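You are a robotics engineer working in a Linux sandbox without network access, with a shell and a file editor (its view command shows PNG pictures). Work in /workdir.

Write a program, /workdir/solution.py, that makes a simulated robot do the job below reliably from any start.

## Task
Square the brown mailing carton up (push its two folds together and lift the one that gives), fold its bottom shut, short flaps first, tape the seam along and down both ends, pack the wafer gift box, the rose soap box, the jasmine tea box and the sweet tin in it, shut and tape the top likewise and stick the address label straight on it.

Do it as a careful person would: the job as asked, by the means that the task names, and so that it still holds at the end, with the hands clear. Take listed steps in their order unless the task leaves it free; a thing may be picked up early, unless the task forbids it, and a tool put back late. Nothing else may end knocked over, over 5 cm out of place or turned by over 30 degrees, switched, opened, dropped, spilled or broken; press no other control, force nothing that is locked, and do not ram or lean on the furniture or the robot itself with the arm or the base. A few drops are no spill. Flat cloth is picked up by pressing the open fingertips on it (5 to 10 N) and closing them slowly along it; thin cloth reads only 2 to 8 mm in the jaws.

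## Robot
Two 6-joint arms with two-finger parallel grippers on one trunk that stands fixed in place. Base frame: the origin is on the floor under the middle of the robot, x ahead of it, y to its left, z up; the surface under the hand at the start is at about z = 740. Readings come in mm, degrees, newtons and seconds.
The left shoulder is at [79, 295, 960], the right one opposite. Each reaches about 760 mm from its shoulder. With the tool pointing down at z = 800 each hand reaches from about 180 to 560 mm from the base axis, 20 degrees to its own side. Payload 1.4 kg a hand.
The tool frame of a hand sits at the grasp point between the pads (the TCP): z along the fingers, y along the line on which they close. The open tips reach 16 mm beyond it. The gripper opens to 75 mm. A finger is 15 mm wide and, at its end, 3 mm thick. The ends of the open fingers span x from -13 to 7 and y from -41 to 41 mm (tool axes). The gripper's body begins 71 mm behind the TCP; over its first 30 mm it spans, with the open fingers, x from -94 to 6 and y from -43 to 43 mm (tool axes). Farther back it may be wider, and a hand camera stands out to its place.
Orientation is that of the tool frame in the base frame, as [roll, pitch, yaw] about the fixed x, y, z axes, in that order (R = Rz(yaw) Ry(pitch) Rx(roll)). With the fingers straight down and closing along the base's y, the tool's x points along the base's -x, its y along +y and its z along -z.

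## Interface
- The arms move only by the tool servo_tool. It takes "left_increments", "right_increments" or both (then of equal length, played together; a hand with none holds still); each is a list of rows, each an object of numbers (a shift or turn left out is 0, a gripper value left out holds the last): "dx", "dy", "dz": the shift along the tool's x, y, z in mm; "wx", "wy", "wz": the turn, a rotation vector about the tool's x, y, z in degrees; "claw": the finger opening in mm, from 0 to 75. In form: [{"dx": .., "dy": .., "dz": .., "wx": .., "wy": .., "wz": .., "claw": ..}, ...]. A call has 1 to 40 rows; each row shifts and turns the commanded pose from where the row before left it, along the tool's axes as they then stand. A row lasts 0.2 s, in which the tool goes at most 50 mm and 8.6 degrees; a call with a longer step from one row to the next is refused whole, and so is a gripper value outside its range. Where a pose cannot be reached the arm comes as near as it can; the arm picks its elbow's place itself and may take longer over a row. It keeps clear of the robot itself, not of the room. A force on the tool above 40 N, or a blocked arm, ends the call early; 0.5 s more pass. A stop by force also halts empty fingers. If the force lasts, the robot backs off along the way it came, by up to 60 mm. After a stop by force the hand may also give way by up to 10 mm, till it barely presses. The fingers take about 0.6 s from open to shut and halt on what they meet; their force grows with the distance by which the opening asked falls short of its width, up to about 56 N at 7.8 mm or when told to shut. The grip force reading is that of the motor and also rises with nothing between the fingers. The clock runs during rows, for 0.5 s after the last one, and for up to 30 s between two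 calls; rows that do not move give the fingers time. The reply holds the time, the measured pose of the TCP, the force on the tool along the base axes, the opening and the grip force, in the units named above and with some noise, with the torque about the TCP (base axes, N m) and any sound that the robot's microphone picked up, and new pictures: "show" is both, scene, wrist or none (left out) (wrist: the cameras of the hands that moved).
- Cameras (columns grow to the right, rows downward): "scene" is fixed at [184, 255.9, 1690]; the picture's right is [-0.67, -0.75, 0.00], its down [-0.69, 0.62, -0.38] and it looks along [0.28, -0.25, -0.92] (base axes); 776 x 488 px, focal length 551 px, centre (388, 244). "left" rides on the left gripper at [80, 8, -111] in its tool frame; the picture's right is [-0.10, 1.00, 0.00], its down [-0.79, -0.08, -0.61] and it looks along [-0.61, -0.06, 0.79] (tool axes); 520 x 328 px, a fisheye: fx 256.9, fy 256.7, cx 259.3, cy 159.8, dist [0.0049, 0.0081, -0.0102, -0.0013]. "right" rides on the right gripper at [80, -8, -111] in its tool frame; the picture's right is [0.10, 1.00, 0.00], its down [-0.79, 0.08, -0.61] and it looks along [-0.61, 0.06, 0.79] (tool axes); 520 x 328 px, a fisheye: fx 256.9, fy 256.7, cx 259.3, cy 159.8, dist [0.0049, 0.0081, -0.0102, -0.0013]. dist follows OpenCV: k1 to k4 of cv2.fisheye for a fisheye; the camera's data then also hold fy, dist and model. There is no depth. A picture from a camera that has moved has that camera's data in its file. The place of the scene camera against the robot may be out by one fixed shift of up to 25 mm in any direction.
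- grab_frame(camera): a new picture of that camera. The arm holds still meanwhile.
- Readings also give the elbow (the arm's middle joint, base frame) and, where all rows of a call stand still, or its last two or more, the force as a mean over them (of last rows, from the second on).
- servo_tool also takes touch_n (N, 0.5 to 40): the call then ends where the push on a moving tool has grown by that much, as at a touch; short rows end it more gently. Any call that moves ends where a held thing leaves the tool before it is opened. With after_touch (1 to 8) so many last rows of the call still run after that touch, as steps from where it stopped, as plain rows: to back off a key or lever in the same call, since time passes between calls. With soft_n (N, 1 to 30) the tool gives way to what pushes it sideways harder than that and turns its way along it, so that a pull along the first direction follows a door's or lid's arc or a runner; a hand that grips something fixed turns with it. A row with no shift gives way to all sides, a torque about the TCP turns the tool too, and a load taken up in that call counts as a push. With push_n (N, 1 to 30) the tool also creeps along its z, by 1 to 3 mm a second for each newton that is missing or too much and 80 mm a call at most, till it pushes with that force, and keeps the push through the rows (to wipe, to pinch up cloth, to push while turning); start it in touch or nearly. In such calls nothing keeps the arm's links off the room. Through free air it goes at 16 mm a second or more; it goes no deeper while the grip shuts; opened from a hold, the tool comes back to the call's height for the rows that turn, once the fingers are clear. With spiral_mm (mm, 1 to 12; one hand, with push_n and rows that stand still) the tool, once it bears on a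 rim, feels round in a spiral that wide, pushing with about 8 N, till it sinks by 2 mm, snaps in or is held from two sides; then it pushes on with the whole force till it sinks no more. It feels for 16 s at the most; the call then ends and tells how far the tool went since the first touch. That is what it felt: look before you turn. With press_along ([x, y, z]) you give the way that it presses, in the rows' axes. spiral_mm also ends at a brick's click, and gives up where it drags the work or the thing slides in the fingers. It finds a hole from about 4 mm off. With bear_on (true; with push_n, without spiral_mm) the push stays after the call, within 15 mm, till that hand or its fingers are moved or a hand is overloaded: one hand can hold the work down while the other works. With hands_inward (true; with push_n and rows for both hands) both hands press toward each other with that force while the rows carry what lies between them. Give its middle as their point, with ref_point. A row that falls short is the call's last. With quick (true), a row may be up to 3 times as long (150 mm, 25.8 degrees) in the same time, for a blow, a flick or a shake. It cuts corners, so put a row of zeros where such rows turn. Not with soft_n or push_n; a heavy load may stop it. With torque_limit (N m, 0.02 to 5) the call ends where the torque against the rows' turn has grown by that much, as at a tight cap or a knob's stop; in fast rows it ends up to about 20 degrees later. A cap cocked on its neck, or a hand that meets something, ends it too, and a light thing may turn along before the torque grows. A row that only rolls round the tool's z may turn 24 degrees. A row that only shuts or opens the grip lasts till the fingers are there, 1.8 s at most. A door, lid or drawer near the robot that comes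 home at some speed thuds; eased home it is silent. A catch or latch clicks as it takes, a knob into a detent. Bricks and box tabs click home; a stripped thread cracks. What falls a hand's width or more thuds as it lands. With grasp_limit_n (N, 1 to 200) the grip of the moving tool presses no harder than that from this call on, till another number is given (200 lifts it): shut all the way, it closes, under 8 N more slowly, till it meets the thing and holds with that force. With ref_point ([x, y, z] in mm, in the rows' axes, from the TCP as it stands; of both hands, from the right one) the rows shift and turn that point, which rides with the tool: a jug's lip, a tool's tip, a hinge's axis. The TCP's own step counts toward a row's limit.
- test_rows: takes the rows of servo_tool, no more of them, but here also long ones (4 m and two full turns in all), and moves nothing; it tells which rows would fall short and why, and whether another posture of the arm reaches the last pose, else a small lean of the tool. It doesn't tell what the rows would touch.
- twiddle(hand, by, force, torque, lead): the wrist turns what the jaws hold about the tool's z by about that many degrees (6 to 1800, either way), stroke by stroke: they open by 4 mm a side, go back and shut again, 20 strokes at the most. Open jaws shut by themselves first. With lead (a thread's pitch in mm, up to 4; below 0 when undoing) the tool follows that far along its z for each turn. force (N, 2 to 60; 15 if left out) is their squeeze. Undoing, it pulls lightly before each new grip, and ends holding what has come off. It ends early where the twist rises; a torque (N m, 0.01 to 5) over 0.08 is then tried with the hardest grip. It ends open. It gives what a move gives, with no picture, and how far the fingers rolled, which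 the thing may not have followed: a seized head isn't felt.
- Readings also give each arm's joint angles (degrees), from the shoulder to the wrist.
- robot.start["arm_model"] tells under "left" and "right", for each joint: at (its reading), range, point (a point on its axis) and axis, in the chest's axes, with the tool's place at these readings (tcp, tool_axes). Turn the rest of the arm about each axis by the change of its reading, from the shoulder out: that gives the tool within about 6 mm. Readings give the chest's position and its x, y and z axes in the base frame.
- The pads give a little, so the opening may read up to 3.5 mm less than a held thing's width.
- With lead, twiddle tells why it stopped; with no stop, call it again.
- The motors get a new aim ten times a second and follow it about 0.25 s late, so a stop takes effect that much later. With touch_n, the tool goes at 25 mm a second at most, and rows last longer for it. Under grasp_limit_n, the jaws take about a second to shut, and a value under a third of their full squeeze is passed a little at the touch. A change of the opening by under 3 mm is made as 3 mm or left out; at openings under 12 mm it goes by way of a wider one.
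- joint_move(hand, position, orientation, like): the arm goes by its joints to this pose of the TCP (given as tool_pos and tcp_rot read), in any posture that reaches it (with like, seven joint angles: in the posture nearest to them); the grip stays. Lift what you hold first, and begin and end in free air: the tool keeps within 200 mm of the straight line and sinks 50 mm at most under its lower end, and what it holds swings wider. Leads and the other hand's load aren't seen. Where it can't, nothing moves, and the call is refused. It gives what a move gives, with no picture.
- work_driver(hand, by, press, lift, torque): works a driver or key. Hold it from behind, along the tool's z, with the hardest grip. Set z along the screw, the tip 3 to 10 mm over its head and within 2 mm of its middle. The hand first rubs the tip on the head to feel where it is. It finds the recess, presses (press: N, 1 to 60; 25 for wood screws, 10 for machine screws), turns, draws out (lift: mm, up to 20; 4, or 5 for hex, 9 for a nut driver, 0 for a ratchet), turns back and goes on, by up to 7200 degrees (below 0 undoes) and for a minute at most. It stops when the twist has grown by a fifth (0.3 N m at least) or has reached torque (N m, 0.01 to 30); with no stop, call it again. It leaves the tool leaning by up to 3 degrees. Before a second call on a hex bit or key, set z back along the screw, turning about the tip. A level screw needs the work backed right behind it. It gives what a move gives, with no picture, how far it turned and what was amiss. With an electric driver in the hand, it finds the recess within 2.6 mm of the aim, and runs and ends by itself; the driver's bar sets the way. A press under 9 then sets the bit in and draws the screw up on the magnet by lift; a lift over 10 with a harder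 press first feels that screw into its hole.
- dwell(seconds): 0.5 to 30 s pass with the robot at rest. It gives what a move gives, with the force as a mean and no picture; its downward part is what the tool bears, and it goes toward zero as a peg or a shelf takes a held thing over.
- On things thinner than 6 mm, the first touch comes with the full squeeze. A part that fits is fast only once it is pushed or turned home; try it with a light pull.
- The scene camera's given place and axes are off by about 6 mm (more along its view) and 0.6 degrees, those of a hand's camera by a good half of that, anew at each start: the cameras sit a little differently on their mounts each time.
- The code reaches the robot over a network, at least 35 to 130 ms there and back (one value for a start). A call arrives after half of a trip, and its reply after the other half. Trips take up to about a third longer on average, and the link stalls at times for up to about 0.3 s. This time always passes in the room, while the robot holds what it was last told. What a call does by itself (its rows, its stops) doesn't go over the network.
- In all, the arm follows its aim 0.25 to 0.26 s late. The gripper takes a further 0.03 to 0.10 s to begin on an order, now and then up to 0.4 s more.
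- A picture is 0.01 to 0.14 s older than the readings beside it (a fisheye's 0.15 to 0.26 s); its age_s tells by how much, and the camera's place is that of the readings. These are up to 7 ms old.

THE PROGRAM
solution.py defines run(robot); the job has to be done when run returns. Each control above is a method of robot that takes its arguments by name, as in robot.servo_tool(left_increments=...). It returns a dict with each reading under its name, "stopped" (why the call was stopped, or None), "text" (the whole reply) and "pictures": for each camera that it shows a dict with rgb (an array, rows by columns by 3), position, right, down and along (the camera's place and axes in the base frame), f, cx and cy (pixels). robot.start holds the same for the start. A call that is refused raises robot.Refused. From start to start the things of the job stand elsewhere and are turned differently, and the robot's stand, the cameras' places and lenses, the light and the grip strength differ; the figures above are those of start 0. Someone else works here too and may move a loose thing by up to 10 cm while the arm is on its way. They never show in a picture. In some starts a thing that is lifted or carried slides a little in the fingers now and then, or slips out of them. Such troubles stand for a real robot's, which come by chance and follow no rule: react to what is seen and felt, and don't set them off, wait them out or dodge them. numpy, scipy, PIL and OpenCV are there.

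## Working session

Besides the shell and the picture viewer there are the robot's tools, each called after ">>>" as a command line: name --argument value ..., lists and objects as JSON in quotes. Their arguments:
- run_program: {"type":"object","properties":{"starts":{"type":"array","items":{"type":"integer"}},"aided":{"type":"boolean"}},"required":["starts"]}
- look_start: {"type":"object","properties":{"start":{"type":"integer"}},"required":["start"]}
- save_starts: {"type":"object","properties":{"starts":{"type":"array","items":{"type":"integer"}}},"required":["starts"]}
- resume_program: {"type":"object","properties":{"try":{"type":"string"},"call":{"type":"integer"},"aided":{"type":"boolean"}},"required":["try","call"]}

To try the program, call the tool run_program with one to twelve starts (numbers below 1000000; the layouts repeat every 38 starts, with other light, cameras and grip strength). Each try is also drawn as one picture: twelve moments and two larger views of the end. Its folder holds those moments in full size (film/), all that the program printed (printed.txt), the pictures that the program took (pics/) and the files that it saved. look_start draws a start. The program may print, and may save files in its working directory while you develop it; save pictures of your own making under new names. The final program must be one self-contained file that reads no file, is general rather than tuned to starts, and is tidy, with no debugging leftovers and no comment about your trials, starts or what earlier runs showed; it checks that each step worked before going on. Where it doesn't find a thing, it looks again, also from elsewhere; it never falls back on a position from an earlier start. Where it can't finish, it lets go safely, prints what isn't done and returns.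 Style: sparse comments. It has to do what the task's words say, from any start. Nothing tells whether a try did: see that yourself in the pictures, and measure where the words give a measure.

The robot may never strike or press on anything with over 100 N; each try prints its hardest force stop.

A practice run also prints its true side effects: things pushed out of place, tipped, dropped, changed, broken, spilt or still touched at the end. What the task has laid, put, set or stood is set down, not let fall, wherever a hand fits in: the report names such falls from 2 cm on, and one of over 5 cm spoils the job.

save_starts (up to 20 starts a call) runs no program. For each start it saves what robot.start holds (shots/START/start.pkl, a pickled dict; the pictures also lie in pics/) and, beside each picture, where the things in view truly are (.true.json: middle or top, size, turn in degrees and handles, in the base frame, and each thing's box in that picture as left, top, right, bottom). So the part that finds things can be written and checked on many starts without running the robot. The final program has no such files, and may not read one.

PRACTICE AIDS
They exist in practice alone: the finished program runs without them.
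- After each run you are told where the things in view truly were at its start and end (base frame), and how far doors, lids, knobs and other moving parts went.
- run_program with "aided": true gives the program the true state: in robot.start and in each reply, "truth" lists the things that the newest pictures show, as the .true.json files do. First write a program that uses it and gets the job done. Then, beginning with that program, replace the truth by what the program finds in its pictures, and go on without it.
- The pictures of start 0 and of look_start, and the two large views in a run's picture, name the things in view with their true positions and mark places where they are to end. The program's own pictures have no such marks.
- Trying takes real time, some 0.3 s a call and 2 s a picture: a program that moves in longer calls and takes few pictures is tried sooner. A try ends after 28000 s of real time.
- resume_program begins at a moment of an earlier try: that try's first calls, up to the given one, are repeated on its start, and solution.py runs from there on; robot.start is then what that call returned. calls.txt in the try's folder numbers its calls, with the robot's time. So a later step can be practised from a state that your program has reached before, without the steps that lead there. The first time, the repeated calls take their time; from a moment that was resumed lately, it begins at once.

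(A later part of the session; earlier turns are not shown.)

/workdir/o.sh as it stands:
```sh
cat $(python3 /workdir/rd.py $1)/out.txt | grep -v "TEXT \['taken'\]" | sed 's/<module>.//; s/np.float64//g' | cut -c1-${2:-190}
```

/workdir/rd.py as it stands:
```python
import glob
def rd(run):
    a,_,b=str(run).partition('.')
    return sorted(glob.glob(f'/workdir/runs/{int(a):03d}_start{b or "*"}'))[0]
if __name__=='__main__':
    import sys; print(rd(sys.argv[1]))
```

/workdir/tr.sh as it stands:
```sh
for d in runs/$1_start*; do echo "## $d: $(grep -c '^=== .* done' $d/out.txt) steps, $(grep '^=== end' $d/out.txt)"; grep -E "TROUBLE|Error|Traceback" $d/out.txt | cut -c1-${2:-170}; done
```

>>> run_program --starts '[39,186,142,105,130,169,100,185,164,128]' --aided true

```text
start 39: the program ran to its end; ended at 1104 s after 661 calls; force stops 0; side effects: none; picture: runs/084_start39/film.png
truly, at the start (base frame, mm): wafer gift box middle [701.0, 30.0, 757.0], turned 104.0 degrees; brown mailing carton inside top [339.0, -12.0, 818.0], turned -111.0 degrees; rose soap box middle [572.0, -183.0, 755.0], turned 32.0 degrees; jasmine tea box middle [589.0, -70.0, 759.0], turned -159.0 degrees; sweet tin middle [511.0, -354.0, 757.0], turned 105.0 degrees; address label middle [353.0, 199.0, 815.0], turned -104.0 degrees; label feeder middle [378.0, 193.0, 777.0], turned -104.0 degrees; brown mailing carton back wall middle [327.0, -168.0, 751.0], turned to 178.0 degrees (shut 90.0, open 0.0); brown mailing carton back top flap middle [409.0, -200.0, 751.0], turned to 0.0 degrees (shut 90.0, open 0.0); brown mailing carton left bottom flap middle [313.0, 30.0, 748.0], turned to 0.0 degrees (shut 90.0, open 0.0); brown mailing carton back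 bottom flap middle [244.0, -136.0, 751.0], turned to 0.0 degrees (shut 90.0, open 0.0); brown mailing carton front bottom flap middle [298.0, 4.0, 742.0], turned to 0.0 degrees (shut 90.0, open 0.0); brown mailing carton left wall middle [392.0, 0.0, 748.0], turned to 2.0 degrees (shut 90.0, open 0.0); brown mailing carton front top flap middle [464.0, -61.0, 742.0], turned to 0.0 degrees (shut 90.0, open 0.0); brown mailing carton left top flap middle [471.0, -31.0, 748.0], turned to 0.0 degrees (shut 90.0, open 0.0); red tape gun middle [367.0, -545.0, 769.0], turned -6.0 degrees
truly, at the end (base frame, mm): brown mailing carton middle [341.0, -88.0, 792.0], turned 117.0 degrees; address label middle [392.0, -60.0, 845.0], turned -150.0 degrees; red tape gun middle [371.0, -560.0, 769.0], turned -6.0 degrees; label feeder middle [378.0, 193.0, 777.0], turned -104.0 degrees; brown mailing carton left top flap middle [440.0, -114.0, 839.0], turned to 90.0 degrees (shut 90.0, open 0.0); brown mailing carton left wall middle [458.0, -147.0, 792.0], turned to 88.9 degrees (shut 90.0, open 0.0); brown mailing carton front top flap middle [375.0, -71.0, 843.0], turned to 90.3 degrees (shut 90.0, open 0.0); brown mailing carton right wall middle [361.0, 43.0, 792.0], turned to 88.9 degrees (shut 90.0, open 0.0); brown mailing carton back top flap middle [443.0, -33.0, 843.0], turned to 90.2 degrees (shut 90.0, open 0.0); brown mailing carton right top flap middle [379.0, 9.0, 839.0], turned to 90.0 degrees (shut 90.0, open 0.0)
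truly, parts that move: brown mailing carton back wall turns from 90 (shut) to 0 (open) degrees: 178 at the start, 45 to 178 on the way, 91.1 at the end; brown mailing carton back top flap turns from 90 (shut) to 0 (open) degrees: 0 at the start, -18.6 to 90.3 on the way, 90.2 at the end; brown mailing carton left bottom flap turns from 90 (shut) to 0 (open) degrees: 0 at the start, 0 to 144.4 on the way, 89.7 at the end; brown mailing carton back bottom flap turns from 90 (shut) to 0 (open) degrees: 0 at the start, -15.4 to 90.3 on the way, 90 at the end; brown mailing carton front bottom flap turns from 90 (shut) to 0 (open) degrees: 0 at the start, 0 to 90.3 on the way, 90 at the end; brown mailing carton left wall turns from 90 (shut) to 0 (open) degrees: 2 at the start, 2 to 135 on the way, 88.9 at the end; brown mailing carton front top flap turns from 90 (shut) to 0 (open) degrees: 0 at the start, 0 to 90.3 on the way, 90.3 at the end; brown mailing carton left top flap turns from 90 (shut) to 0 (open) degrees: 0 at the start, -0.4 to 134.4 on the way, 90 at the end

start 186: the program ran to its end; ended at 1209 s after 727 calls; force stops 0; side effects: none; picture: runs/084_start186/film.png
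truly, at the start (base frame, mm): brown mailing carton middle [349.0, 60.0, 742.0], turned -90.0 degrees; wafer gift box middle [521.0, 312.0, 757.0], turned -89.0 degrees; brown mailing carton inside top [304.0, 60.0, 818.0], turned -90.0 degrees; rose soap box middle [611.0, -18.0, 755.0], turned -41.0 degrees; jasmine tea box middle [679.0, 271.0, 759.0], turned 24.0 degrees; sweet tin middle [568.0, -200.0, 757.0], turned -70.0 degrees; address label middle [277.0, 275.0, 815.0], turned -67.0 degrees; label feeder middle [301.0, 285.0, 777.0], turned -67.0 degrees; brown mailing carton back wall middle [348.0, -90.0, 751.0], turned to 178.0 degrees (shut 90.0, open 0.0); brown mailing carton back bottom flap middle [259.0, -90.0, 751.0], turned to 0.0 degrees (shut 90.0, open 0.0); brown mailing carton back top flap middle [437.0, -90.0, 751.0], turned to 0.0 degrees (shut 90.0, open 0.0); brown mailing carton left wall middle [349.0, 90.0, 748.0], turned to 2.0 degrees (shut 90.0, open 0.0); brown mailing carton left bottom flap middle [264.0, 90.0, 748.0], turned to 0.0 degrees (shut 90.0, open 0.0); brown mailing carton front bottom flap middle [260.0, 60.0, 742.0], turned to 0.0 degrees (shut 90.0, open 0.0); brown mailing carton left top flap middle [434.0, 90.0, 748.0], turned to 0.0 degrees (shut 90.0, open 0.0); brown mailing carton front top flap middle [437.0, 60.0, 742.0], turned to 0.0 degrees (shut 90.0, open 0.0)
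truly, at the end (base frame, mm): brown mailing carton middle [341.0, -85.0, 792.0], turned 116.0 degrees; address label middle [390.0, -58.0, 845.0], turned -151.0 degrees; label feeder middle [301.0, 285.0, 777.0], turned -67.0 degrees; red tape gun middle [514.0, -354.0, 769.0], turned -10.0 degrees; brown mailing carton left top flap middle [439.0, -112.0, 839.0], turned to 89.9 degrees (shut 90.0, open 0.0); brown mailing carton left wall middle [457.0, -145.0, 792.0], turned to 89.0 degrees (shut 90.0, open 0.0); brown mailing carton front top flap middle [375.0, -68.0, 843.0], turned to 90.2 degrees (shut 90.0, open 0.0); brown mailing carton right wall middle [362.0, 46.0, 792.0], turned to 89.0 degrees (shut 90.0, open 0.0); brown mailing carton back top flap middle [443.0, -32.0, 843.0], turned to 90.2 degrees (shut 90.0, open 0.0); brown mailing carton right top flap middle [379.0, 12.0, 839.0], turned to 89.9 degrees (shut 90.0, open 0.0)
truly, parts that move: brown mailing carton back wall turns from 90 (shut) to 0 (open) degrees: 178 at the start, 45 to 178 on the way, 91 at the end; brown mailing carton back bottom flap turns from 90 (shut) to 0 (open) degrees: 0 at the start, -19 to 90.3 on the way, 90 at the end; brown mailing carton back top flap turns from 90 (shut) to 0 (open) degrees: 0 at the start, -17.5 to 90.3 on the way, 90.2 at the end; brown mailing carton left wall turns from 90 (shut) to 0 (open) degrees: 2 at the start, 2 to 135 on the way, 89 at the end; brown mailing carton left bottom flap turns from 90 (shut) to 0 (open) degrees: 0 at the start, -0.4 to 144.1 on the way, 89.7 at the end; brown mailing carton front bottom flap turns from 90 (shut) to 0 (open) degrees: 0 at the start, -1.1 to 90.3 on the way, 90 at the end; brown mailing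 carton left top flap turns from 90 (shut) to 0 (open) degrees: 0 at the start, -1.2 to 134.3 on the way, 89.9 at the end; brown mailing carton front top flap turns from 90 (shut) to 0 (open) degrees: 0 at the start, 0 to 90.3 on the way, 90.2 at the end

start 142: the program ran to its end; ended at 1139 s after 675 calls; force stops 0; side effects: none; picture: runs/084_start142/film.png
truly, at the start (base frame, mm): brown mailing carton middle [421.0, -26.0, 742.0], turned -68.0 degrees; wafer gift box middle [622.0, 267.0, 757.0], turned -132.0 degrees; brown mailing carton inside top [380.0, -43.0, 818.0], turned -68.0 degrees; rose soap box middle [683.0, 138.0, 755.0], turned 150.0 degrees; jasmine tea box middle [668.0, -55.0, 759.0], turned -39.0 degrees; sweet tin middle [642.0, -299.0, 757.0], turned -174.0 degrees; address label middle [414.0, 222.0, 815.0], turned -119.0 degrees; brown mailing carton front bottom flap middle [339.0, -60.0, 742.0], turned to 0.0 degrees (shut 90.0, open 0.0); brown mailing carton back bottom flap middle [396.0, -199.0, 751.0], turned to 0.0 degrees (shut 90.0, open 0.0); brown mailing carton left bottom flap middle [331.0, -31.0, 748.0], turned to 0.0 degrees (shut 90.0, open 0.0); brown mailing carton back wall middle [478.0, -165.0, 751.0], turned to 178.0 degrees (shut 90.0, open 0.0); brown mailing carton left wall middle [410.0, 1.0, 748.0], turned to 2.0 degrees (shut 90.0, open 0.0); brown mailing carton left top flap middle [488.0, 34.0, 748.0], turned to 0.0 degrees (shut 90.0, open 0.0); brown mailing carton front top flap middle [503.0, 8.0, 742.0], turned to 0.0 degrees (shut 90.0, open 0.0); brown mailing carton back top flap middle [560.0, -131.0, 751.0], turned to 0.0 degrees (shut 90.0, open 0.0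); label feeder middle [436.0, 210.0, 777.0], turned -119.0 degrees
truly, at the end (base frame, mm): brown mailing carton middle [339.0, -79.0, 792.0], turned 116.0 degrees; address label middle [393.0, -51.0, 845.0], turned -152.0 degrees; red tape gun middle [446.0, -485.0, 769.0], turned 1.0 degrees; label feeder middle [436.0, 210.0, 777.0], turned -119.0 degrees; brown mailing carton left top flap middle [437.0, -106.0, 839.0], turned to 90.0 degrees (shut 90.0, open 0.0); brown mailing carton left wall middle [454.0, -140.0, 792.0], turned to 88.9 degrees (shut 90.0, open 0.0); brown mailing carton front top flap middle [373.0, -62.0, 843.0], turned to 90.3 degrees (shut 90.0, open 0.0); brown mailing carton right wall middle [361.0, 52.0, 792.0], turned to 88.9 degrees (shut 90.0, open 0.0); brown mailing carton right top flap middle [378.0, 18.0, 839.0], turned to 90.0 degrees (shut 90.0, open 0.0); brown mailing carton back top flap middle [442.0, -26.0, 843.0], turned to 90.2 degrees (shut 90.0, open 0.0)
truly, parts that move: brown mailing carton front bottom flap turns from 90 (shut) to 0 (open) degrees: 0 at the start, 0 to 90.3 on the way, 90 at the end; brown mailing carton back bottom flap turns from 90 (shut) to 0 (open) degrees: 0 at the start, -20.2 to 90.3 on the way, 90.1 at the end; brown mailing carton left bottom flap turns from 90 (shut) to 0 (open) degrees: 0 at the start, -0.9 to 144.2 on the way, 89.7 at the end; brown mailing carton back wall turns from 90 (shut) to 0 (open) degrees: 178 at the start, 45 to 178 on the way, 91.1 at the end; brown mailing carton left wall turns from 90 (shut) to 0 (open) degrees: 2 at the start, 2 to 135 on the way, 88.9 at the end; brown mailing carton left top flap turns from 90 (shut) to 0 (open) degrees: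 0 at the start, -1.1 to 134.4 on the way, 90 at the end; brown mailing carton front top flap turns from 90 (shut) to 0 (open) degrees: 0 at the start, -0.3 to 90.3 on the way, 90.3 at the end; brown mailing carton back top flap turns from 90 (shut) to 0 (open) degrees: 0 at the start, -19 to 90.3 on the way, 90.2 at the end

start 105: the program ran to its end; ended at 1189 s after 700 calls; force stops 0; side effects: parcel left is still touched; picture: runs/084_start105/film.png
truly, at the start (base frame, mm): wafer gift box middle [689.0, 221.0, 757.0], turned -36.0 degrees; brown mailing carton inside top [415.0, -40.0, 818.0], turned -95.0 degrees; rose soap box middle [647.0, -58.0, 755.0], turned -37.0 degrees; jasmine tea box middle [654.0, 109.0, 759.0], turned -11.0 degrees; sweet tin middle [629.0, -300.0, 757.0], turned 24.0 degrees; address label middle [413.0, 216.0, 815.0], turned -95.0 degrees; brown mailing carton back bottom flap middle [356.0, -185.0, 751.0], turned to 0.0 degrees (shut 90.0, open 0.0); brown mailing carton back wall middle [445.0, -194.0, 751.0], turned to 178.0 degrees (shut 90.0, open 0.0); brown mailing carton front bottom flap middle [371.0, -36.0, 742.0], turned to 0.0 degrees (shut 90.0, open 0.0); brown mailing carton left bottom flap middle [377.0, -6.0, 748.0], turned to 0.0 degrees (shut 90.0, open 0.0); brown mailing carton back top flap middle [533.0, -202.0, 751.0], turned to 0.0 degrees (shut 90.0, open 0.0); label feeder middle [439.0, 214.0, 777.0], turned -95.0 degrees; brown mailing carton left wall middle [462.0, -14.0, 748.0], turned to 2.0 degrees (shut 90.0, open 0.0); brown mailing carton front top flap middle [547.0, -53.0, 742.0], turned to 0.0 degrees (shut 90.0, open 0.0); brown mailing carton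 left top flap middle [546.0, -22.0, 748.0], turned to 0.0 degrees (shut 90.0, open 0.0); red tape gun middle [434.0, -455.0, 769.0], turned 5.0 degrees
truly, at the end (base frame, mm): brown mailing carton middle [487.0, -38.0, 792.0], turned -65.0 degrees; jasmine tea box middle [427.0, -8.0, 766.0], turned -65.0 degrees; sweet tin middle [465.0, -100.0, 765.0], turned 0.0 degrees; address label middle [413.0, 216.0, 815.0], turned -95.0 degrees; brown mailing carton left top flap middle [389.0, -7.0, 841.0], turned to 87.3 degrees (shut 90.0, open 0.0); brown mailing carton left wall middle [373.0, 27.0, 792.0], turned to 89.8 degrees (shut 90.0, open 0.0); brown mailing carton right top flap middle [446.0, -132.0, 841.0], turned to 87.3 degrees (shut 90.0, open 0.0); brown mailing carton front top flap middle [460.0, -50.0, 866.0], turned to 53.0 degrees (shut 90.0, open 0.0); brown mailing carton back top flap middle [376.0, -89.0, 866.0], turned to 53.1 degrees (shut 90.0, open 0.0); brown mailing carton right wall middle [462.0, -167.0, 792.0], turned to 89.8 degrees (shut 90.0, open 0.0); brown mailing carton back wall middle [348.0, -102.0, 792.0], turned to 90.2 degrees (shut 90.0, open 0.0); brown mailing carton front bottom flap middle [453.0, -54.0, 742.0], turned to 90.0 degrees (shut 90.0, open 0.0); brown mailing carton right bottom flap middle [446.0, -132.0, 745.0], turned to 89.7 degrees (shut 90.0, open 0.0); label feeder middle [439.0, 214.0, 777.0], turned -95.0 degrees; red tape gun middle [504.0, -464.0, 769.0], turned 59.0 degrees; carton leaflet middle [844.0, -156.0, 873.0], turned -95.0 degrees
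truly, parts that move: brown mailing carton back bottom flap turns from 90 (shut) to 0 (open) degrees: 0 at the start, -20 to 90.3 on the way, 90 at the end; brown mailing carton back wall turns from 90 (shut) to 0 (open) degrees: 178 at the start, 45 to 178 on the way, 90.2 at the end; brown mailing carton front bottom flap turns from 90 (shut) to 0 (open) degrees: 0 at the start, 0 to 90.3 on the way, 90 at the end; brown mailing carton left bottom flap turns from 90 (shut) to 0 (open) degrees: 0 at the start, 0 to 144.1 on the way, 89.8 at the end; brown mailing carton back top flap turns from 90 (shut) to 0 (open) degrees: 0 at the start, -17.7 to 90.3 on the way, 53.1 at the end; brown mailing carton left wall turns from 90 (shut) to 0 (open) degrees: 2 at the start, 2 to 135 on the way, 89.8 at the end; brown mailing carton front top flap turns from 90 (shut) to 0 (open) degrees: 0 at the start, 0 to 90.3 on the way, 53 at the end; brown mailing carton left top flap turns from 90 (shut) to 0 (open) degrees: 0 at the start, -0.4 to 134.3 on the way, 87.3 at the end

start 130: the program ran to its end; ended at 1172 s after 697 calls; force stops 0; side effects: none; picture: runs/084_start130/film.png
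truly, at the start (base frame, mm): brown mailing carton middle [399.0, -41.0, 742.0], turned -84.0 degrees; wafer gift box middle [482.0, 168.0, 757.0], turned -56.0 degrees; brown mailing carton inside top [355.0, -46.0, 818.0], turned -84.0 degrees; rose soap box middle [600.0, -61.0, 755.0], turned 13.0 degrees; jasmine tea box middle [589.0, 115.0, 759.0], turned 99.0 degrees; sweet tin middle [617.0, -152.0, 757.0], turned -59.0 degrees; address label middle [284.0, 263.0, 815.0], turned -92.0 degrees; brown mailing carton back bottom flap middle [327.0, -200.0, 751.0], turned to 0.0 degrees (shut 90.0, open 0.0); brown mailing carton back wall middle [416.0, -190.0, 751.0], turned to 178.0 degrees (shut 90.0, open 0.0); label feeder middle [310.0, 262.0, 777.0], turned -92.0 degrees; brown mailing carton left bottom flap middle [311.0, -21.0, 748.0], turned to 0.0 degrees (shut 90.0, open 0.0); brown mailing carton front bottom flap middle [311.0, -51.0, 742.0], turned to 0.0 degrees (shut 90.0, open 0.0); brown mailing carton left wall middle [396.0, -11.0, 748.0], turned to 2.0 degrees (shut 90.0, open 0.0); brown mailing carton back top flap middle [504.0, -180.0, 751.0], turned to 0.0 degrees (shut 90.0, open 0.0); brown mailing carton left top flap middle [480.0, -2.0, 748.0], turned to 0.0 degrees (shut 90.0, open 0.0); brown mailing carton front top flap middle [487.0, -31.0, 742.0], turned to 0.0 degrees (shut 90.0, open 0.0)
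truly, at the end (base frame, mm): brown mailing carton middle [339.0, -89.0, 792.0], turned 117.0 degrees; address label middle [385.0, -62.0, 845.0], turned -155.0 degrees; label feeder middle [310.0, 262.0, 777.0], turned -92.0 degrees; red tape gun middle [480.0, -425.0, 769.0], turned 8.0 degrees; brown mailing carton left top flap middle [438.0, -113.0, 839.0], turned to 90.0 degrees (shut 90.0, open 0.0); brown mailing carton left wall middle [456.0, -147.0, 792.0], turned to 88.9 degrees (shut 90.0, open 0.0); brown mailing carton front top flap middle [373.0, -71.0, 843.0], turned to 90.3 degrees (shut 90.0, open 0.0); brown mailing carton right wall middle [358.0, 43.0, 792.0], turned to 88.9 degrees (shut 90.0, open 0.0); yellow t-shirt middle [554.0, 679.0, 762.0], its own corners (two of the hem, then the upper outer ends) [[505.0, 654.0, 743.0], [558.0, 685.0, 742.0], [590.0, 619.0, 741.0], [506.0, 792.0, 741.0]], the middle of its top edge [598.0, 716.0, 742.0], 22% lying open; brown mailing carton right top flap middle [376.0, 9.0, 839.0], turned to 90.0 degrees (shut 90.0, open 0.0); brown mailing carton back top flap middle [441.0, -33.0, 843.0], turned to 90.2 degrees (shut 90.0, open 0.0)
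truly, parts that move: brown mailing carton back bottom flap turns from 90 (shut) to 0 (open) degrees: 0 at the start, -20.6 to 90.3 on the way, 90.1 at the end; brown mailing carton back wall turns from 90 (shut) to 0 (open) degrees: 178 at the start, 45 to 178 on the way, 91.1 at the end; brown mailing carton left bottom flap turns from 90 (shut) to 0 (open) degrees: 0 at the start, 0 to 144.3 on the way, 89.7 at the end; brown mailing carton front bottom flap turns from 90 (shut) to 0 (open) degrees: 0 at the start, 0 to 90.3 on the way, 90 at the end; brown mailing carton left wall turns from 90 (shut) to 0 (open) degrees: 2 at the start, 2 to 135 on the way, 88.9 at the end; brown mailing carton back top flap turns from 90 (shut) to 0 (open) degrees: 0 at the start, -16.4 to 90.3 on the way, 90.2 at the end; brown mailing carton left top flap turns from 90 (shut) to 0 (open) degrees: 0 at the start, 0 to 134.4 on the way, 90 at the end; brown mailing carton front top flap turns from 90 (shut) to 0 (open) degrees: 0 at the start, 0 to 90.3 on the way, 90.3 at the end

start 169: the program ran to its end; ended at 1587 s after 884 calls; force stops 0; side effects: none; picture: runs/084_start169/film.png
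truly, at the start (base frame, mm): wafer gift box middle [664.0, 377.0, 757.0], turned 11.0 degrees; brown mailing carton inside top [424.0, 89.0, 818.0], turned -96.0 degrees; rose soap box middle [687.0, 110.0, 755.0], turned 113.0 degrees; jasmine tea box middle [692.0, 289.0, 759.0], turned 36.0 degrees; sweet tin middle [735.0, -140.0, 757.0], turned -115.0 degrees; address label middle [465.0, 312.0, 815.0], turned -69.0 degrees; label feeder middle [489.0, 321.0, 777.0], turned -69.0 degrees; brown mailing carton left bottom flap middle [387.0, 123.0, 748.0], turned to 0.0 degrees (shut 90.0, open 0.0); brown mailing carton front bottom flap middle [380.0, 94.0, 742.0], turned to 0.0 degrees (shut 90.0, open 0.0); brown mailing carton left wall middle [472.0, 115.0, 748.0], turned to 2.0 degrees (shut 90.0, open 0.0); brown mailing carton left top flap middle [556.0, 107.0, 748.0], turned to 0.0 degrees (shut 90.0, open 0.0); brown mailing carton right bottom flap middle [367.0, -86.0, 744.0], turned to -0.0 degrees (shut 90.0, open 0.0); brown mailing carton back bottom flap middle [366.0, -55.0, 751.0], turned to 0.0 degrees (shut 90.0, open 0.0); brown mailing carton front top flap middle [557.0, 76.0, 742.0], turned to 0.0 degrees (shut 90.0, open 0.0); brown mailing carton right wall middle [451.0, -94.0, 744.0], turned to 2.0 degrees (shut 90.0, open 0.0); red tape gun middle [638.0, -325.0, 769.0], turned 10.0 degrees
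truly, at the end (base frame, mm): brown mailing carton middle [517.0, -15.0, 792.0], turned -62.0 degrees; wafer gift box middle [445.0, -107.0, 764.0], turned -59.0 degrees; brown mailing carton inside top [449.0, -51.0, 748.0], turned -62.0 degrees; rose soap box middle [394.0, -12.0, 762.0], turned -67.0 degrees; jasmine tea box middle [453.0, 12.0, 766.0], turned 117.0 degrees; sweet tin middle [804.0, -115.0, 766.0], turned 77.0 degrees; address label middle [465.0, 312.0, 815.0], turned -69.0 degrees; label feeder middle [489.0, 321.0, 777.0], turned -69.0 degrees; red tape gun middle [500.0, -318.0, 769.0], turned 87.0 degrees; brown mailing carton right top flap middle [498.0, -146.0, 877.0], turned to 0.0 degrees (shut 90.0, open 0.0); brown mailing carton right wall middle [498.0, -146.0, 792.0], turned to 89.6 degrees (shut 90.0, open 0.0); brown mailing carton back top flap middle [381.0, -87.0, 881.0], turned to 0.2 degrees (shut 90.0, open 0.0); brown mailing carton back wall middle [381.0, -87.0, 792.0], turned to 90.4 degrees (shut 90.0, open 0.0); brown mailing carton left top flap middle [400.0, 43.0, 877.0], turned to 1.1 degrees (shut 90.0, open 0.0); brown mailing carton right bottom flap middle [481.0, -112.0, 746.0], turned to 89.9 degrees (shut 90.0, open 0.0); brown mailing carton left wall middle [399.0, 43.0, 792.0], turned to 89.6 degrees (shut 90.0, open 0.0)
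truly, parts that move: brown mailing carton left bottom flap turns from 90 (shut) to 0 (open) degrees: 0 at the start, -0.2 to 144 on the way, 89.9 at the end; brown mailing carton front bottom flap turns from 90 (shut) to 0 (open) degrees: 0 at the start, 0 to 90.3 on the way, 90.2 at the end; brown mailing carton left wall turns from 90 (shut) to 0 (open) degrees: 2 at the start, 2 to 135 on the way, 89.6 at the end; brown mailing carton left top flap turns from 90 (shut) to 0 (open) degrees: 0 at the start, 0 to 4.4 on the way, 1.1 at the end; brown mailing carton right bottom flap turns from 90 (shut) to 0 (open) degrees: -0 at the start, -0 to 145.4 on the way, 89.9 at the end; brown mailing carton back bottom flap turns from 90 (shut) to 0 (open) degrees: 0 at the start, -18.9 to 90.3 on the way, 90.2 at the end; brown mailing carton front top flap turns from 90 (shut) to 0 (open) degrees: 0 at the start, 0 to 5.3 on the way, 1.3 at the end; brown mailing carton right wall turns from 90 (shut) to 0 (open) degrees: 2 at the start, 2 to 135 on the way, 89.6 at the end

start 100: the program ran to its end; ended at 54 s after 20 calls; force stops 0; side effects: pc soap was dropped, not set down; rose soap box was let fall 7 cm into its place; picture: runs/084_start100/film.png
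truly, at the start (base frame, mm): brown mailing carton middle [431.0, -58.0, 742.0], turned -80.0 degrees; wafer gift box middle [622.0, 361.0, 757.0], turned 139.0 degrees; brown mailing carton inside top [387.0, -66.0, 818.0], turned -80.0 degrees; rose soap box middle [607.0, -6.0, 755.0], turned -51.0 degrees; jasmine tea box middle [347.0, 155.0, 759.0], turned 176.0 degrees; sweet tin middle [642.0, -119.0, 757.0], turned -24.0 degrees; address label middle [283.0, 281.0, 815.0], turned -88.0 degrees; brown mailing carton front bottom flap middle [343.0, -73.0, 742.0], turned to 0.0 degrees (shut 90.0, open 0.0); brown mailing carton left bottom flap middle [342.0, -43.0, 748.0], turned to 0.0 degrees (shut 90.0, open 0.0); brown mailing carton back bottom flap middle [369.0, -221.0, 751.0], turned to 0.0 degrees (shut 90.0, open 0.0); brown mailing carton left wall middle [426.0, -28.0, 748.0], turned to 2.0 degrees (shut 90.0, open 0.0); brown mailing carton back wall middle [457.0, -206.0, 751.0], turned to 178.0 degrees (shut 90.0, open 0.0); label feeder middle [309.0, 282.0, 777.0], turned -88.0 degrees; brown mailing carton left top flap middle [509.0, -14.0, 748.0], turned to 0.0 degrees (shut 90.0, open 0.0); brown mailing carton front top flap middle [518.0, -42.0, 742.0], turned to 0.0 degrees (shut 90.0, open 0.0); brown mailing carton back top flap middle [544.0, -190.0, 751.0], turned to 0.0 degrees (shut 90.0, open 0.0)
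truly, at the end (base frame, mm): wafer gift box middle [622.0, 361.0, 757.0], turned 139.0 degrees; brown mailing carton inside top [387.0, -66.0, 818.0], turned -80.0 degrees; rose soap box middle [573.0, -86.0, 765.0], turned -61.0 degrees; jasmine tea box middle [347.0, 155.0, 759.0], turned 176.0 degrees; sweet tin middle [642.0, -119.0, 757.0], turned -24.0 degrees; address label middle [283.0, 281.0, 815.0], turned -88.0 degrees; label feeder middle [309.0, 282.0, 777.0], turned -88.0 degrees; red tape gun middle [406.0, -394.0, 769.0], turned 11.0 degrees; brown mailing carton back bottom flap middle [369.0, -221.0, 751.0], turned to 0.0 degrees (shut 90.0, open 0.0); brown mailing carton back wall middle [457.0, -206.0, 751.0], turned to 178.0 degrees (shut 90.0, open 0.0); brown mailing carton back top flap middle [544.0, -190.0, 751.0], turned to 0.5 degrees (shut 90.0, open 0.0); brown mailing carton front bottom flap middle [343.0, -73.0, 742.0], turned to 0.1 degrees (shut 90.0, open 0.0); brown mailing carton left bottom flap middle [342.0, -43.0, 748.0], turned to 0.0 degrees (shut 90.0, open 0.0)
truly, parts that move: brown mailing carton front bottom flap turns from 90 (shut) to 0 (open) degrees: 0 at the start, 0 to 0.1 on the way, 0.1 at the end; brown mailing carton left bottom flap turns from 90 (shut) to 0 (open) degrees: 0 at the start, 0 to 0 on the way, 0 at the end; brown mailing carton back bottom flap turns from 90 (shut) to 0 (open) degrees: 0 at the start, 0 to 0 on the way, 0 at the end; brown mailing carton left wall turns from 90 (shut) to 0 (open) degrees: 2 at the start, 2 to 2 on the way, 2 at the end; brown mailing carton back wall turns from 90 (shut) to 0 (open) degrees: 178 at the start, 178 to 178 on the way, 178 at the end;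 brown mailing carton left top flap turns from 90 (shut) to 0 (open) degrees: 0 at the start, 0 to 0.4 on the way, 0.4 at the end; brown mailing carton front top flap turns from 90 (shut) to 0 (open) degrees: 0 at the start, 0 to 0 on the way, -0 at the end; brown mailing carton back top flap turns from 90 (shut) to 0 (open) degrees: 0 at the start, 0 to 0.5 on the way, 0.5 at the end

start 185: the program ran to its end; ended at 1141 s after 703 calls; force stops 0; side effects: none; picture: runs/084_start185/film.png
truly, at the start (base frame, mm): brown mailing carton middle [503.0, -38.0, 742.0], turned -100.0 degrees; wafer gift box middle [750.0, 189.0, 757.0], turned 110.0 degrees; brown mailing carton inside top [459.0, -30.0, 818.0], turned -100.0 degrees; rose soap box middle [678.0, -165.0, 755.0], turned 23.0 degrees; jasmine tea box middle [728.0, -65.0, 759.0], turned -146.0 degrees; sweet tin middle [681.0, -258.0, 757.0], turned 57.0 degrees; address label middle [476.0, 225.0, 815.0], turned -100.0 degrees; brown mailing carton back bottom flap middle [391.0, -171.0, 751.0], turned to 0.0 degrees (shut 90.0, open 0.0); brown mailing carton right bottom flap middle [389.0, -201.0, 744.0], turned to -0.0 degrees (shut 90.0, open 0.0); brown mailing carton back wall middle [478.0, -186.0, 751.0], turned to 178.0 degrees (shut 90.0, open 0.0); brown mailing carton front bottom flap middle [415.0, -23.0, 742.0], turned to 0.0 degrees (shut 90.0, open 0.0); brown mailing carton left bottom flap middle [424.0, 6.0, 748.0], turned to 0.0 degrees (shut 90.0, open 0.0); label feeder middle [502.0, 221.0, 777.0], turned -100.0 degrees; brown mailing carton left wall middle [508.0, -8.0, 748.0], turned to 2.0 degrees (shut 90.0, open 0.0); brown mailing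 carton back top flap middle [566.0, -200.0, 751.0], turned to 0.0 degrees (shut 90.0, open 0.0); red tape gun middle [449.0, -446.0, 769.0], turned 0.0 degrees
truly, at the end (base frame, mm): brown mailing carton middle [365.0, -91.0, 792.0], turned 117.0 degrees; address label middle [414.0, -58.0, 845.0], turned -151.0 degrees; red tape gun middle [450.0, -463.0, 769.0], turned -1.0 degrees; label feeder middle [502.0, 221.0, 777.0], turned -100.0 degrees; brown mailing carton left top flap middle [463.0, -117.0, 839.0], turned to 90.0 degrees (shut 90.0, open 0.0); brown mailing carton left wall middle [481.0, -151.0, 792.0], turned to 89.0 degrees (shut 90.0, open 0.0); brown mailing carton front top flap middle [399.0, -73.0, 843.0], turned to 90.3 degrees (shut 90.0, open 0.0); brown mailing carton right wall middle [385.0, 41.0, 792.0], turned to 89.0 degrees (shut 90.0, open 0.0); brown mailing carton right top flap middle [403.0, 7.0, 839.0], turned to 90.0 degrees (shut 90.0, open 0.0); brown mailing carton back top flap middle [467.0, -37.0, 843.0], turned to 90.2 degrees (shut 90.0, open 0.0)
truly, parts that move: brown mailing carton back bottom flap turns from 90 (shut) to 0 (open) degrees: 0 at the start, -19.2 to 90.3 on the way, 90 at the end; brown mailing carton right bottom flap turns from 90 (shut) to 0 (open) degrees: -0 at the start, -0 to 146.6 on the way, 89.7 at the end; brown mailing carton back wall turns from 90 (shut) to 0 (open) degrees: 178 at the start, 45 to 178 on the way, 91 at the end; brown mailing carton front bottom flap turns from 90 (shut) to 0 (open) degrees: 0 at the start, -0.7 to 90.3 on the way, 90 at the end; brown mailing carton left bottom flap turns from 90 (shut) to 0 (open) degrees: 0 at the start, 0 to 143.8 on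 the way, 89.7 at the end; brown mailing carton left wall turns from 90 (shut) to 0 (open) degrees: 2 at the start, 2 to 135 on the way, 89 at the end; brown mailing carton back top flap turns from 90 (shut) to 0 (open) degrees: 0 at the start, -16.3 to 90.3 on the way, 90.2 at the end; brown mailing carton front top flap turns from 90 (shut) to 0 (open) degrees: 0 at the start, 0 to 90.3 on the way, 90.3 at the end

start 164: the program ran to its end; ended at 348 s after 197 calls; force stops 0; side effects: parcel front bottom is still touched; picture: runs/084_start164/film.png
truly, at the start (base frame, mm): brown mailing carton middle [493.0, -142.0, 742.0], turned -112.0 degrees; wafer gift box middle [704.0, 218.0, 757.0], turned -153.0 degrees; brown mailing carton inside top [451.0, -125.0, 818.0], turned -112.0 degrees; rose soap box middle [712.0, -156.0, 755.0], turned -164.0 degrees; jasmine tea box middle [675.0, 2.0, 759.0], turned -38.0 degrees; sweet tin middle [678.0, -277.0, 757.0], turned 11.0 degrees; address label middle [495.0, 143.0, 815.0], turned -118.0 degrees; brown mailing carton back bottom flap middle [353.0, -247.0, 751.0], turned to 0.0 degrees (shut 90.0, open 0.0); brown mailing carton right bottom flap middle [346.0, -276.0, 744.0], turned to -0.0 degrees (shut 90.0, open 0.0); brown mailing carton front bottom flap middle [410.0, -108.0, 742.0], turned to 0.0 degrees (shut 90.0, open 0.0); brown mailing carton left bottom flap middle [425.0, -82.0, 748.0], turned to 0.0 degrees (shut 90.0, open 0.0); brown mailing carton back wall middle [436.0, -281.0, 751.0], turned to 178.0 degrees (shut 90.0, open 0.0); brown mailing carton left wall middle [504.0, -114.0, 748.0], turned to 2.0 degrees (shut 90.0, open 0.0); brown mailing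 carton back top flap middle [518.0, -315.0, 751.0], turned to 0.0 degrees (shut 90.0, open 0.0); brown mailing carton front top flap middle [575.0, -176.0, 742.0], turned to 0.0 degrees (shut 90.0, open 0.0); brown mailing carton left top flap middle [583.0, -147.0, 748.0], turned to 0.0 degrees (shut 90.0, open 0.0)
truly, at the end (base frame, mm): brown mailing carton middle [282.0, -365.0, 866.0], turned -64.0 degrees; wafer gift box middle [704.0, 218.0, 757.0], turned -153.0 degrees; brown mailing carton inside top [351.0, -332.0, 911.0], turned -64.0 degrees; rose soap box middle [712.0, -156.0, 755.0], turned -164.0 degrees; jasmine tea box middle [675.0, 2.0, 759.0], turned -38.0 degrees; sweet tin middle [678.0, -277.0, 757.0], turned 11.0 degrees; address label middle [495.0, 143.0, 815.0], turned -118.0 degrees; brown mailing carton front bottom flap middle [281.0, -365.0, 955.0], turned to -1.2 degrees (shut 90.0, open 0.0); brown mailing carton right bottom flap middle [399.0, -432.0, 952.0], turned to -2.0 degrees (shut 90.0, open 0.0); brown mailing carton right wall middle [399.0, -431.0, 867.0], turned to 87.4 degrees (shut 90.0, open 0.0); brown mailing carton left bottom flap middle [321.0, -273.0, 917.0], turned to 84.4 degrees (shut 90.0, open 0.0); brown mailing carton back bottom flap middle [424.0, -304.0, 955.0], turned to -1.9 degrees (shut 90.0, open 0.0); brown mailing carton back wall middle [423.0, -305.0, 866.0], turned to 92.6 degrees (shut 90.0, open 0.0); brown mailing carton front top flap middle [283.0, -366.0, 778.0], turned to 0.8 degrees (shut 90.0, open 0.0); brown mailing carton left wall middle [306.0, -239.0, 866.0], turned to 87.4 degrees (shut 90.0, open 0.0); brown mailing carton right top flap middle [399.0, -431.0, 782.0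], turned to 1.2 degrees (shut 90.0, open 0.0)
truly, parts that move: brown mailing carton back bottom flap turns from 90 (shut) to 0 (open) degrees: 0 at the start, -18 to 4.9 on the way, -1.9 at the end; brown mailing carton right bottom flap turns from 90 (shut) to 0 (open) degrees: -0 at the start, -18.4 to 58.7 on the way, -2 at the end; brown mailing carton front bottom flap turns from 90 (shut) to 0 (open) degrees: 0 at the start, -10.1 to 0.6 on the way, -1.2 at the end; brown mailing carton left bottom flap turns from 90 (shut) to 0 (open) degrees: 0 at the start, -0.3 to 142.4 on the way, 84.4 at the end; brown mailing carton back wall turns from 90 (shut) to 0 (open) degrees: 178 at the start, 45 to 178 on the way, 92.6 at the end; brown mailing carton left wall turns from 90 (shut) to 0 (open) degrees: 2 at the start, 2 to 135 on the way, 87.4 at the end; brown mailing carton back top flap turns from 90 (shut) to 0 (open) degrees: 0 at the start, 0 to 8.6 on the way, 8 at the end; brown mailing carton front top flap turns from 90 (shut) to 0 (open) degrees: 0 at the start, -16.9 to 10.6 on the way, 0.8 at the end

start 128: the program ran to its end; ended at 1185 s after 723 calls; force stops 0; side effects: none; picture: runs/084_start128/film.png
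truly, at the start (base frame, mm): wafer gift box middle [444.0, 326.0, 757.0], turned -89.0 degrees; brown mailing carton inside top [392.0, 16.0, 818.0], turned -103.0 degrees; rose soap box middle [619.0, 58.0, 755.0], turned 72.0 degrees; jasmine tea box middle [620.0, 339.0, 759.0], turned 113.0 degrees; sweet tin middle [690.0, -78.0, 757.0], turned -126.0 degrees; address label middle [293.0, 357.0, 815.0], turned -72.0 degrees; brown mailing carton back bottom flap middle [315.0, -120.0, 751.0], turned to 0.0 degrees (shut 90.0, open 0.0); brown mailing carton back wall middle [402.0, -140.0, 751.0], turned to 178.0 degrees (shut 90.0, open 0.0); brown mailing carton front bottom flap middle [349.0, 26.0, 742.0], turned to 0.0 degrees (shut 90.0, open 0.0); label feeder middle [317.0, 365.0, 777.0], turned -72.0 degrees; brown mailing carton left bottom flap middle [360.0, 55.0, 748.0], turned to 0.0 degrees (shut 90.0, open 0.0); brown mailing carton left wall middle [443.0, 35.0, 748.0], turned to 2.0 degrees (shut 90.0, open 0.0); brown mailing carton back top flap middle [489.0, -160.0, 751.0], turned to 0.0 degrees (shut 90.0, open 0.0); brown mailing carton front top flap middle [522.0, -14.0, 742.0], turned to 0.0 degrees (shut 90.0, open 0.0); brown mailing carton left top flap middle [525.0, 16.0, 748.0], turned to 0.0 degrees (shut 90.0, open 0.0); red tape gun middle [588.0, -256.0, 769.0], turned 6.0 degrees
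truly, at the end (base frame, mm): brown mailing carton middle [345.0, -90.0, 792.0], turned 117.0 degrees; address label middle [399.0, -66.0, 845.0], turned -151.0 degrees; label feeder middle [317.0, 365.0, 777.0], turned -72.0 degrees; brown mailing carton left top flap middle [444.0, -115.0, 839.0], turned to 90.0 degrees (shut 90.0, open 0.0); brown mailing carton left wall middle [462.0, -148.0, 792.0], turned to 88.9 degrees (shut 90.0, open 0.0); brown mailing carton front top flap middle [379.0, -72.0, 843.0], turned to 90.3 degrees (shut 90.0, open 0.0); red tape gun middle [584.0, -247.0, 769.0], turned 7.0 degrees; brown mailing carton right wall middle [364.0, 42.0, 792.0], turned to 88.9 degrees (shut 90.0, open 0.0); brown mailing carton back top flap middle [447.0, -34.0, 843.0], turned to 90.2 degrees (shut 90.0, open 0.0); brown mailing carton right top flap middle [382.0, 8.0, 839.0], turned to 90.0 degrees (shut 90.0, open 0.0)
truly, parts that move: brown mailing carton back bottom flap turns from 90 (shut) to 0 (open) degrees: 0 at the start, -19.5 to 90.3 on the way, 90 at the end; brown mailing carton back wall turns from 90 (shut) to 0 (open) degrees: 178 at the start, 45 to 178 on the way, 91.1 at the end; brown mailing carton front bottom flap turns from 90 (shut) to 0 (open) degrees: 0 at the start, 0 to 90.3 on the way, 90 at the end; brown mailing carton left bottom flap turns from 90 (shut) to 0 (open) degrees: 0 at the start, 0 to 145 on the way, 89.7 at the end; brown mailing carton left wall turns from 90 (shut) to 0 (open) degrees: 2 at the start, 2 to 135 on the way, 88.9 at the end; brown mailing carton back top flap turns from 90 (shut) to 0 (open) degrees: 0 at the start, -17.8 to 90.3 on the way, 90.2 at the end; brown mailing carton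 front top flap turns from 90 (shut) to 0 (open) degrees: 0 at the start, 0 to 90.3 on the way, 90.3 at the end; brown mailing carton left top flap turns from 90 (shut) to 0 (open) degrees: 0 at the start, -0.3 to 134.3 on the way, 90 at the end
```

```bash
cd /workdir
sh tr.sh 084 150; for s in 100 164 105; do sh o.sh 084.$s 150 | tail -9; done; cat runs/084_*/out.txt | grep "moved?" | awk '{print $2}' | sort -n | tail -12 | tr '\n' ' '
```

```text
## runs/084_start100: 1 steps, === end at call 20
=== TROUBLE in make_room: the rose soap box slipped out of the fingers [bring/put/travel] at call 15
Traceback (most recent call last):
KeyError: 'rose soap box'
## runs/084_start105: 12 steps, === end at call 700 (no readings)
=== TROUBLE in seal: the gun slipped out of the fingers [tack/travel] at call 121
=== TROUBLE in seal: the gun slipped out of the fingers [tack/take_gun/pick] at call 543
=== TROUBLE in seal: the long flaps are not down [fold_long] at call 575 (no readings)
=== TROUBLE in seal: the long flaps are not down [fold_long] at call 607 (no readings)
=== TROUBLE in seal: the long flaps are not down [fold_long] at call 638 (no readings)
=== TROUBLE in seal: the long flaps are not down [fold_long] at call 669 (no readings)
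=== TROUBLE in seal: the long flaps are not down [fold_long] at call 700 (no readings)
## runs/084_start128: 16 steps, === end at call 723
=== TROUBLE in pack: the rose soap box slipped out of the fingers [pick] at call 315
## runs/084_start130: 16 steps, === end at call 697
## runs/084_start142: 16 steps, === end at call 675
## runs/084_start164: 4 steps, === end at call 197 (no readings)
=== TROUBLE in seal: the long flaps are not down [fold_long] at call 131 (no readings)
=== TROUBLE in seal: no room or reach to fold the short flaps [fold_short/choose/choose] at call 146 (no readings)
=== TROUBLE in seal: the carton is not where it was [turn/carry/confirm] at call 159 (no readings)
=== TROUBLE in seal: no room or reach to fold the short flaps [fold_short/choose/choose] at call 170 (no readings)
=== TROUBLE in seal: no room or reach to fold the short flaps [fold_short/choose/choose] at call 179 (no readings)
=== TROUBLE in seal: no room or reach to fold the short flaps [fold_short/choose/choose] at call 188 (no readings)
=== TROUBLE in seal: no room or reach to fold the short flaps [fold_short/choose/choose] at call 197 (no readings)
## runs/084_start169: 11 steps, === end at call 884 (no readings)
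=== TROUBLE in pack: stopped in row 1 (right hand): the held thing left the tool; the commanded pose is now the measured one [bring/pick/grip] at call
=== TROUBLE in pack: the sweet tin cannot be brought to its place [bring] at call 536
=== TROUBLE in pack: the sweet tin cannot be brought to its place [bring] at call 690
=== TROUBLE in pack: the sweet tin cannot be brought to its place [bring] at call 804
=== TROUBLE in pack: no room or reach to move the sweet tin [bring] at call 856 (no readings)
=== TROUBLE in pack: no room or reach to move the sweet tin [bring] at call 870 (no readings)
=== TROUBLE in pack: no room or reach to move the sweet tin [bring] at call 884 (no readings)
## runs/084_start185: 16 steps, === end at call 703
## runs/084_start186: 16 steps, === end at call 727
=== TROUBLE in seal: the long flaps are not down [fold_long] at call 523 (no readings)
## runs/084_start39: 16 steps, === end at call 661
  File "solution.py", line 1395, in cost
    + 30 * sum(gaps[name] < 0 for name in GOODS) + 20 * overlap)
           ~~~^^^^^^^^^^^^^^^^^^^^^^^^^^^^^^^^^^
  File "solution.py", line 1395, in <genexpr>
    + 30 * sum(gaps[name] < 0 for name in GOODS) + 20 * overlap)
               ~~~~^^^^^^
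KeyError: 'rose soap box'

=== end at call 20
    T bbf=-1 bw=92 fbf=-1 ftf=0 lbf=84 lw=87 rbf=-2 rtf=1 rw=87 wafer gi [704 218 757] -153.0 0; c inside [ 351 -332  911] -64.0 ; rose soa [ 712 -156
    T bbf=-1 bw=92 fbf=-1 ftf=0 lbf=84 lw=87 rbf=-2 rtf=1 rw=87 wafer gi [704 218 757] -153.0 0; c inside [ 351 -332  911] -64.0 ; rose soa [ 712 -156
    T bbf=-1 bw=92 fbf=-1 ftf=0 lbf=84 lw=87 rbf=-2 rtf=1 rw=87 wafer gi [704 218 757] -153.0 0; c inside [ 351 -332  911] -64.0 ; rose soa [ 712 -156
   carton [(615, 0.79, 115, 0), (601, 0.77, 115, 4), (612, 0.76, 121, 3)] [ 350 -334] 25 [-2  0 82  0 -3]
   chose fold the short flaps -97.0 0 (6, 0.0s)
      ease left -97: spare -96 at 0 [-70  56  23 100  70 -93]; robot 30 at [ 0 35]; other 999
      ease right -5: spare -3 at 1 [16 41 48 90 90  0]; carton's inside 5 at [ 5 26]; other 999
=== TROUBLE in seal: no room or reach to fold the short flaps [fold_short/choose/choose] at call 197 (no readings)
=== end at call 197 (no readings)
#695 seal/fold_long r t 1178.5 [382 -59 874] e [-1  4 -2] F [-1.3 -0.3 -0.2] op 13.8
#696 seal/fold_long r t 1181.6 [401 -66 867] e [-7 22 48] F [-3.2 -0.1 16.4] op 25.5
   proud 10.712684440722754
    T btf=77 bw=90 fbf=90 ftf=64 ltf=88 lw=89 rtf=88 rw=89 sweet ti [ 463 -100  765] -1.0 0;
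#698 seal/fold_long l t 1186.3 [365  34 849] e [ 35 -24  56] F [-6.   9.2 23.4] op 36.2
#699 seal/fold_long r t 1188.7 [ 446 -125  927] e [2 4 0] F [-4.3 -0.4 -0.6] op 25.8
    T btf=53 bw=90 fbf=90 ftf=53 ltf=87 lw=89 rbf=89 rtf=87 rw=89 sweet ti [ 465 -100  765] 0.0 0;
=== TROUBLE in seal: the long flaps are not down [fold_long] at call 700 (no readings)
=== end at call 700 (no readings)
-705 -653 -651 -650 -645 -595 -512 -485 0 53 443 4365 
```

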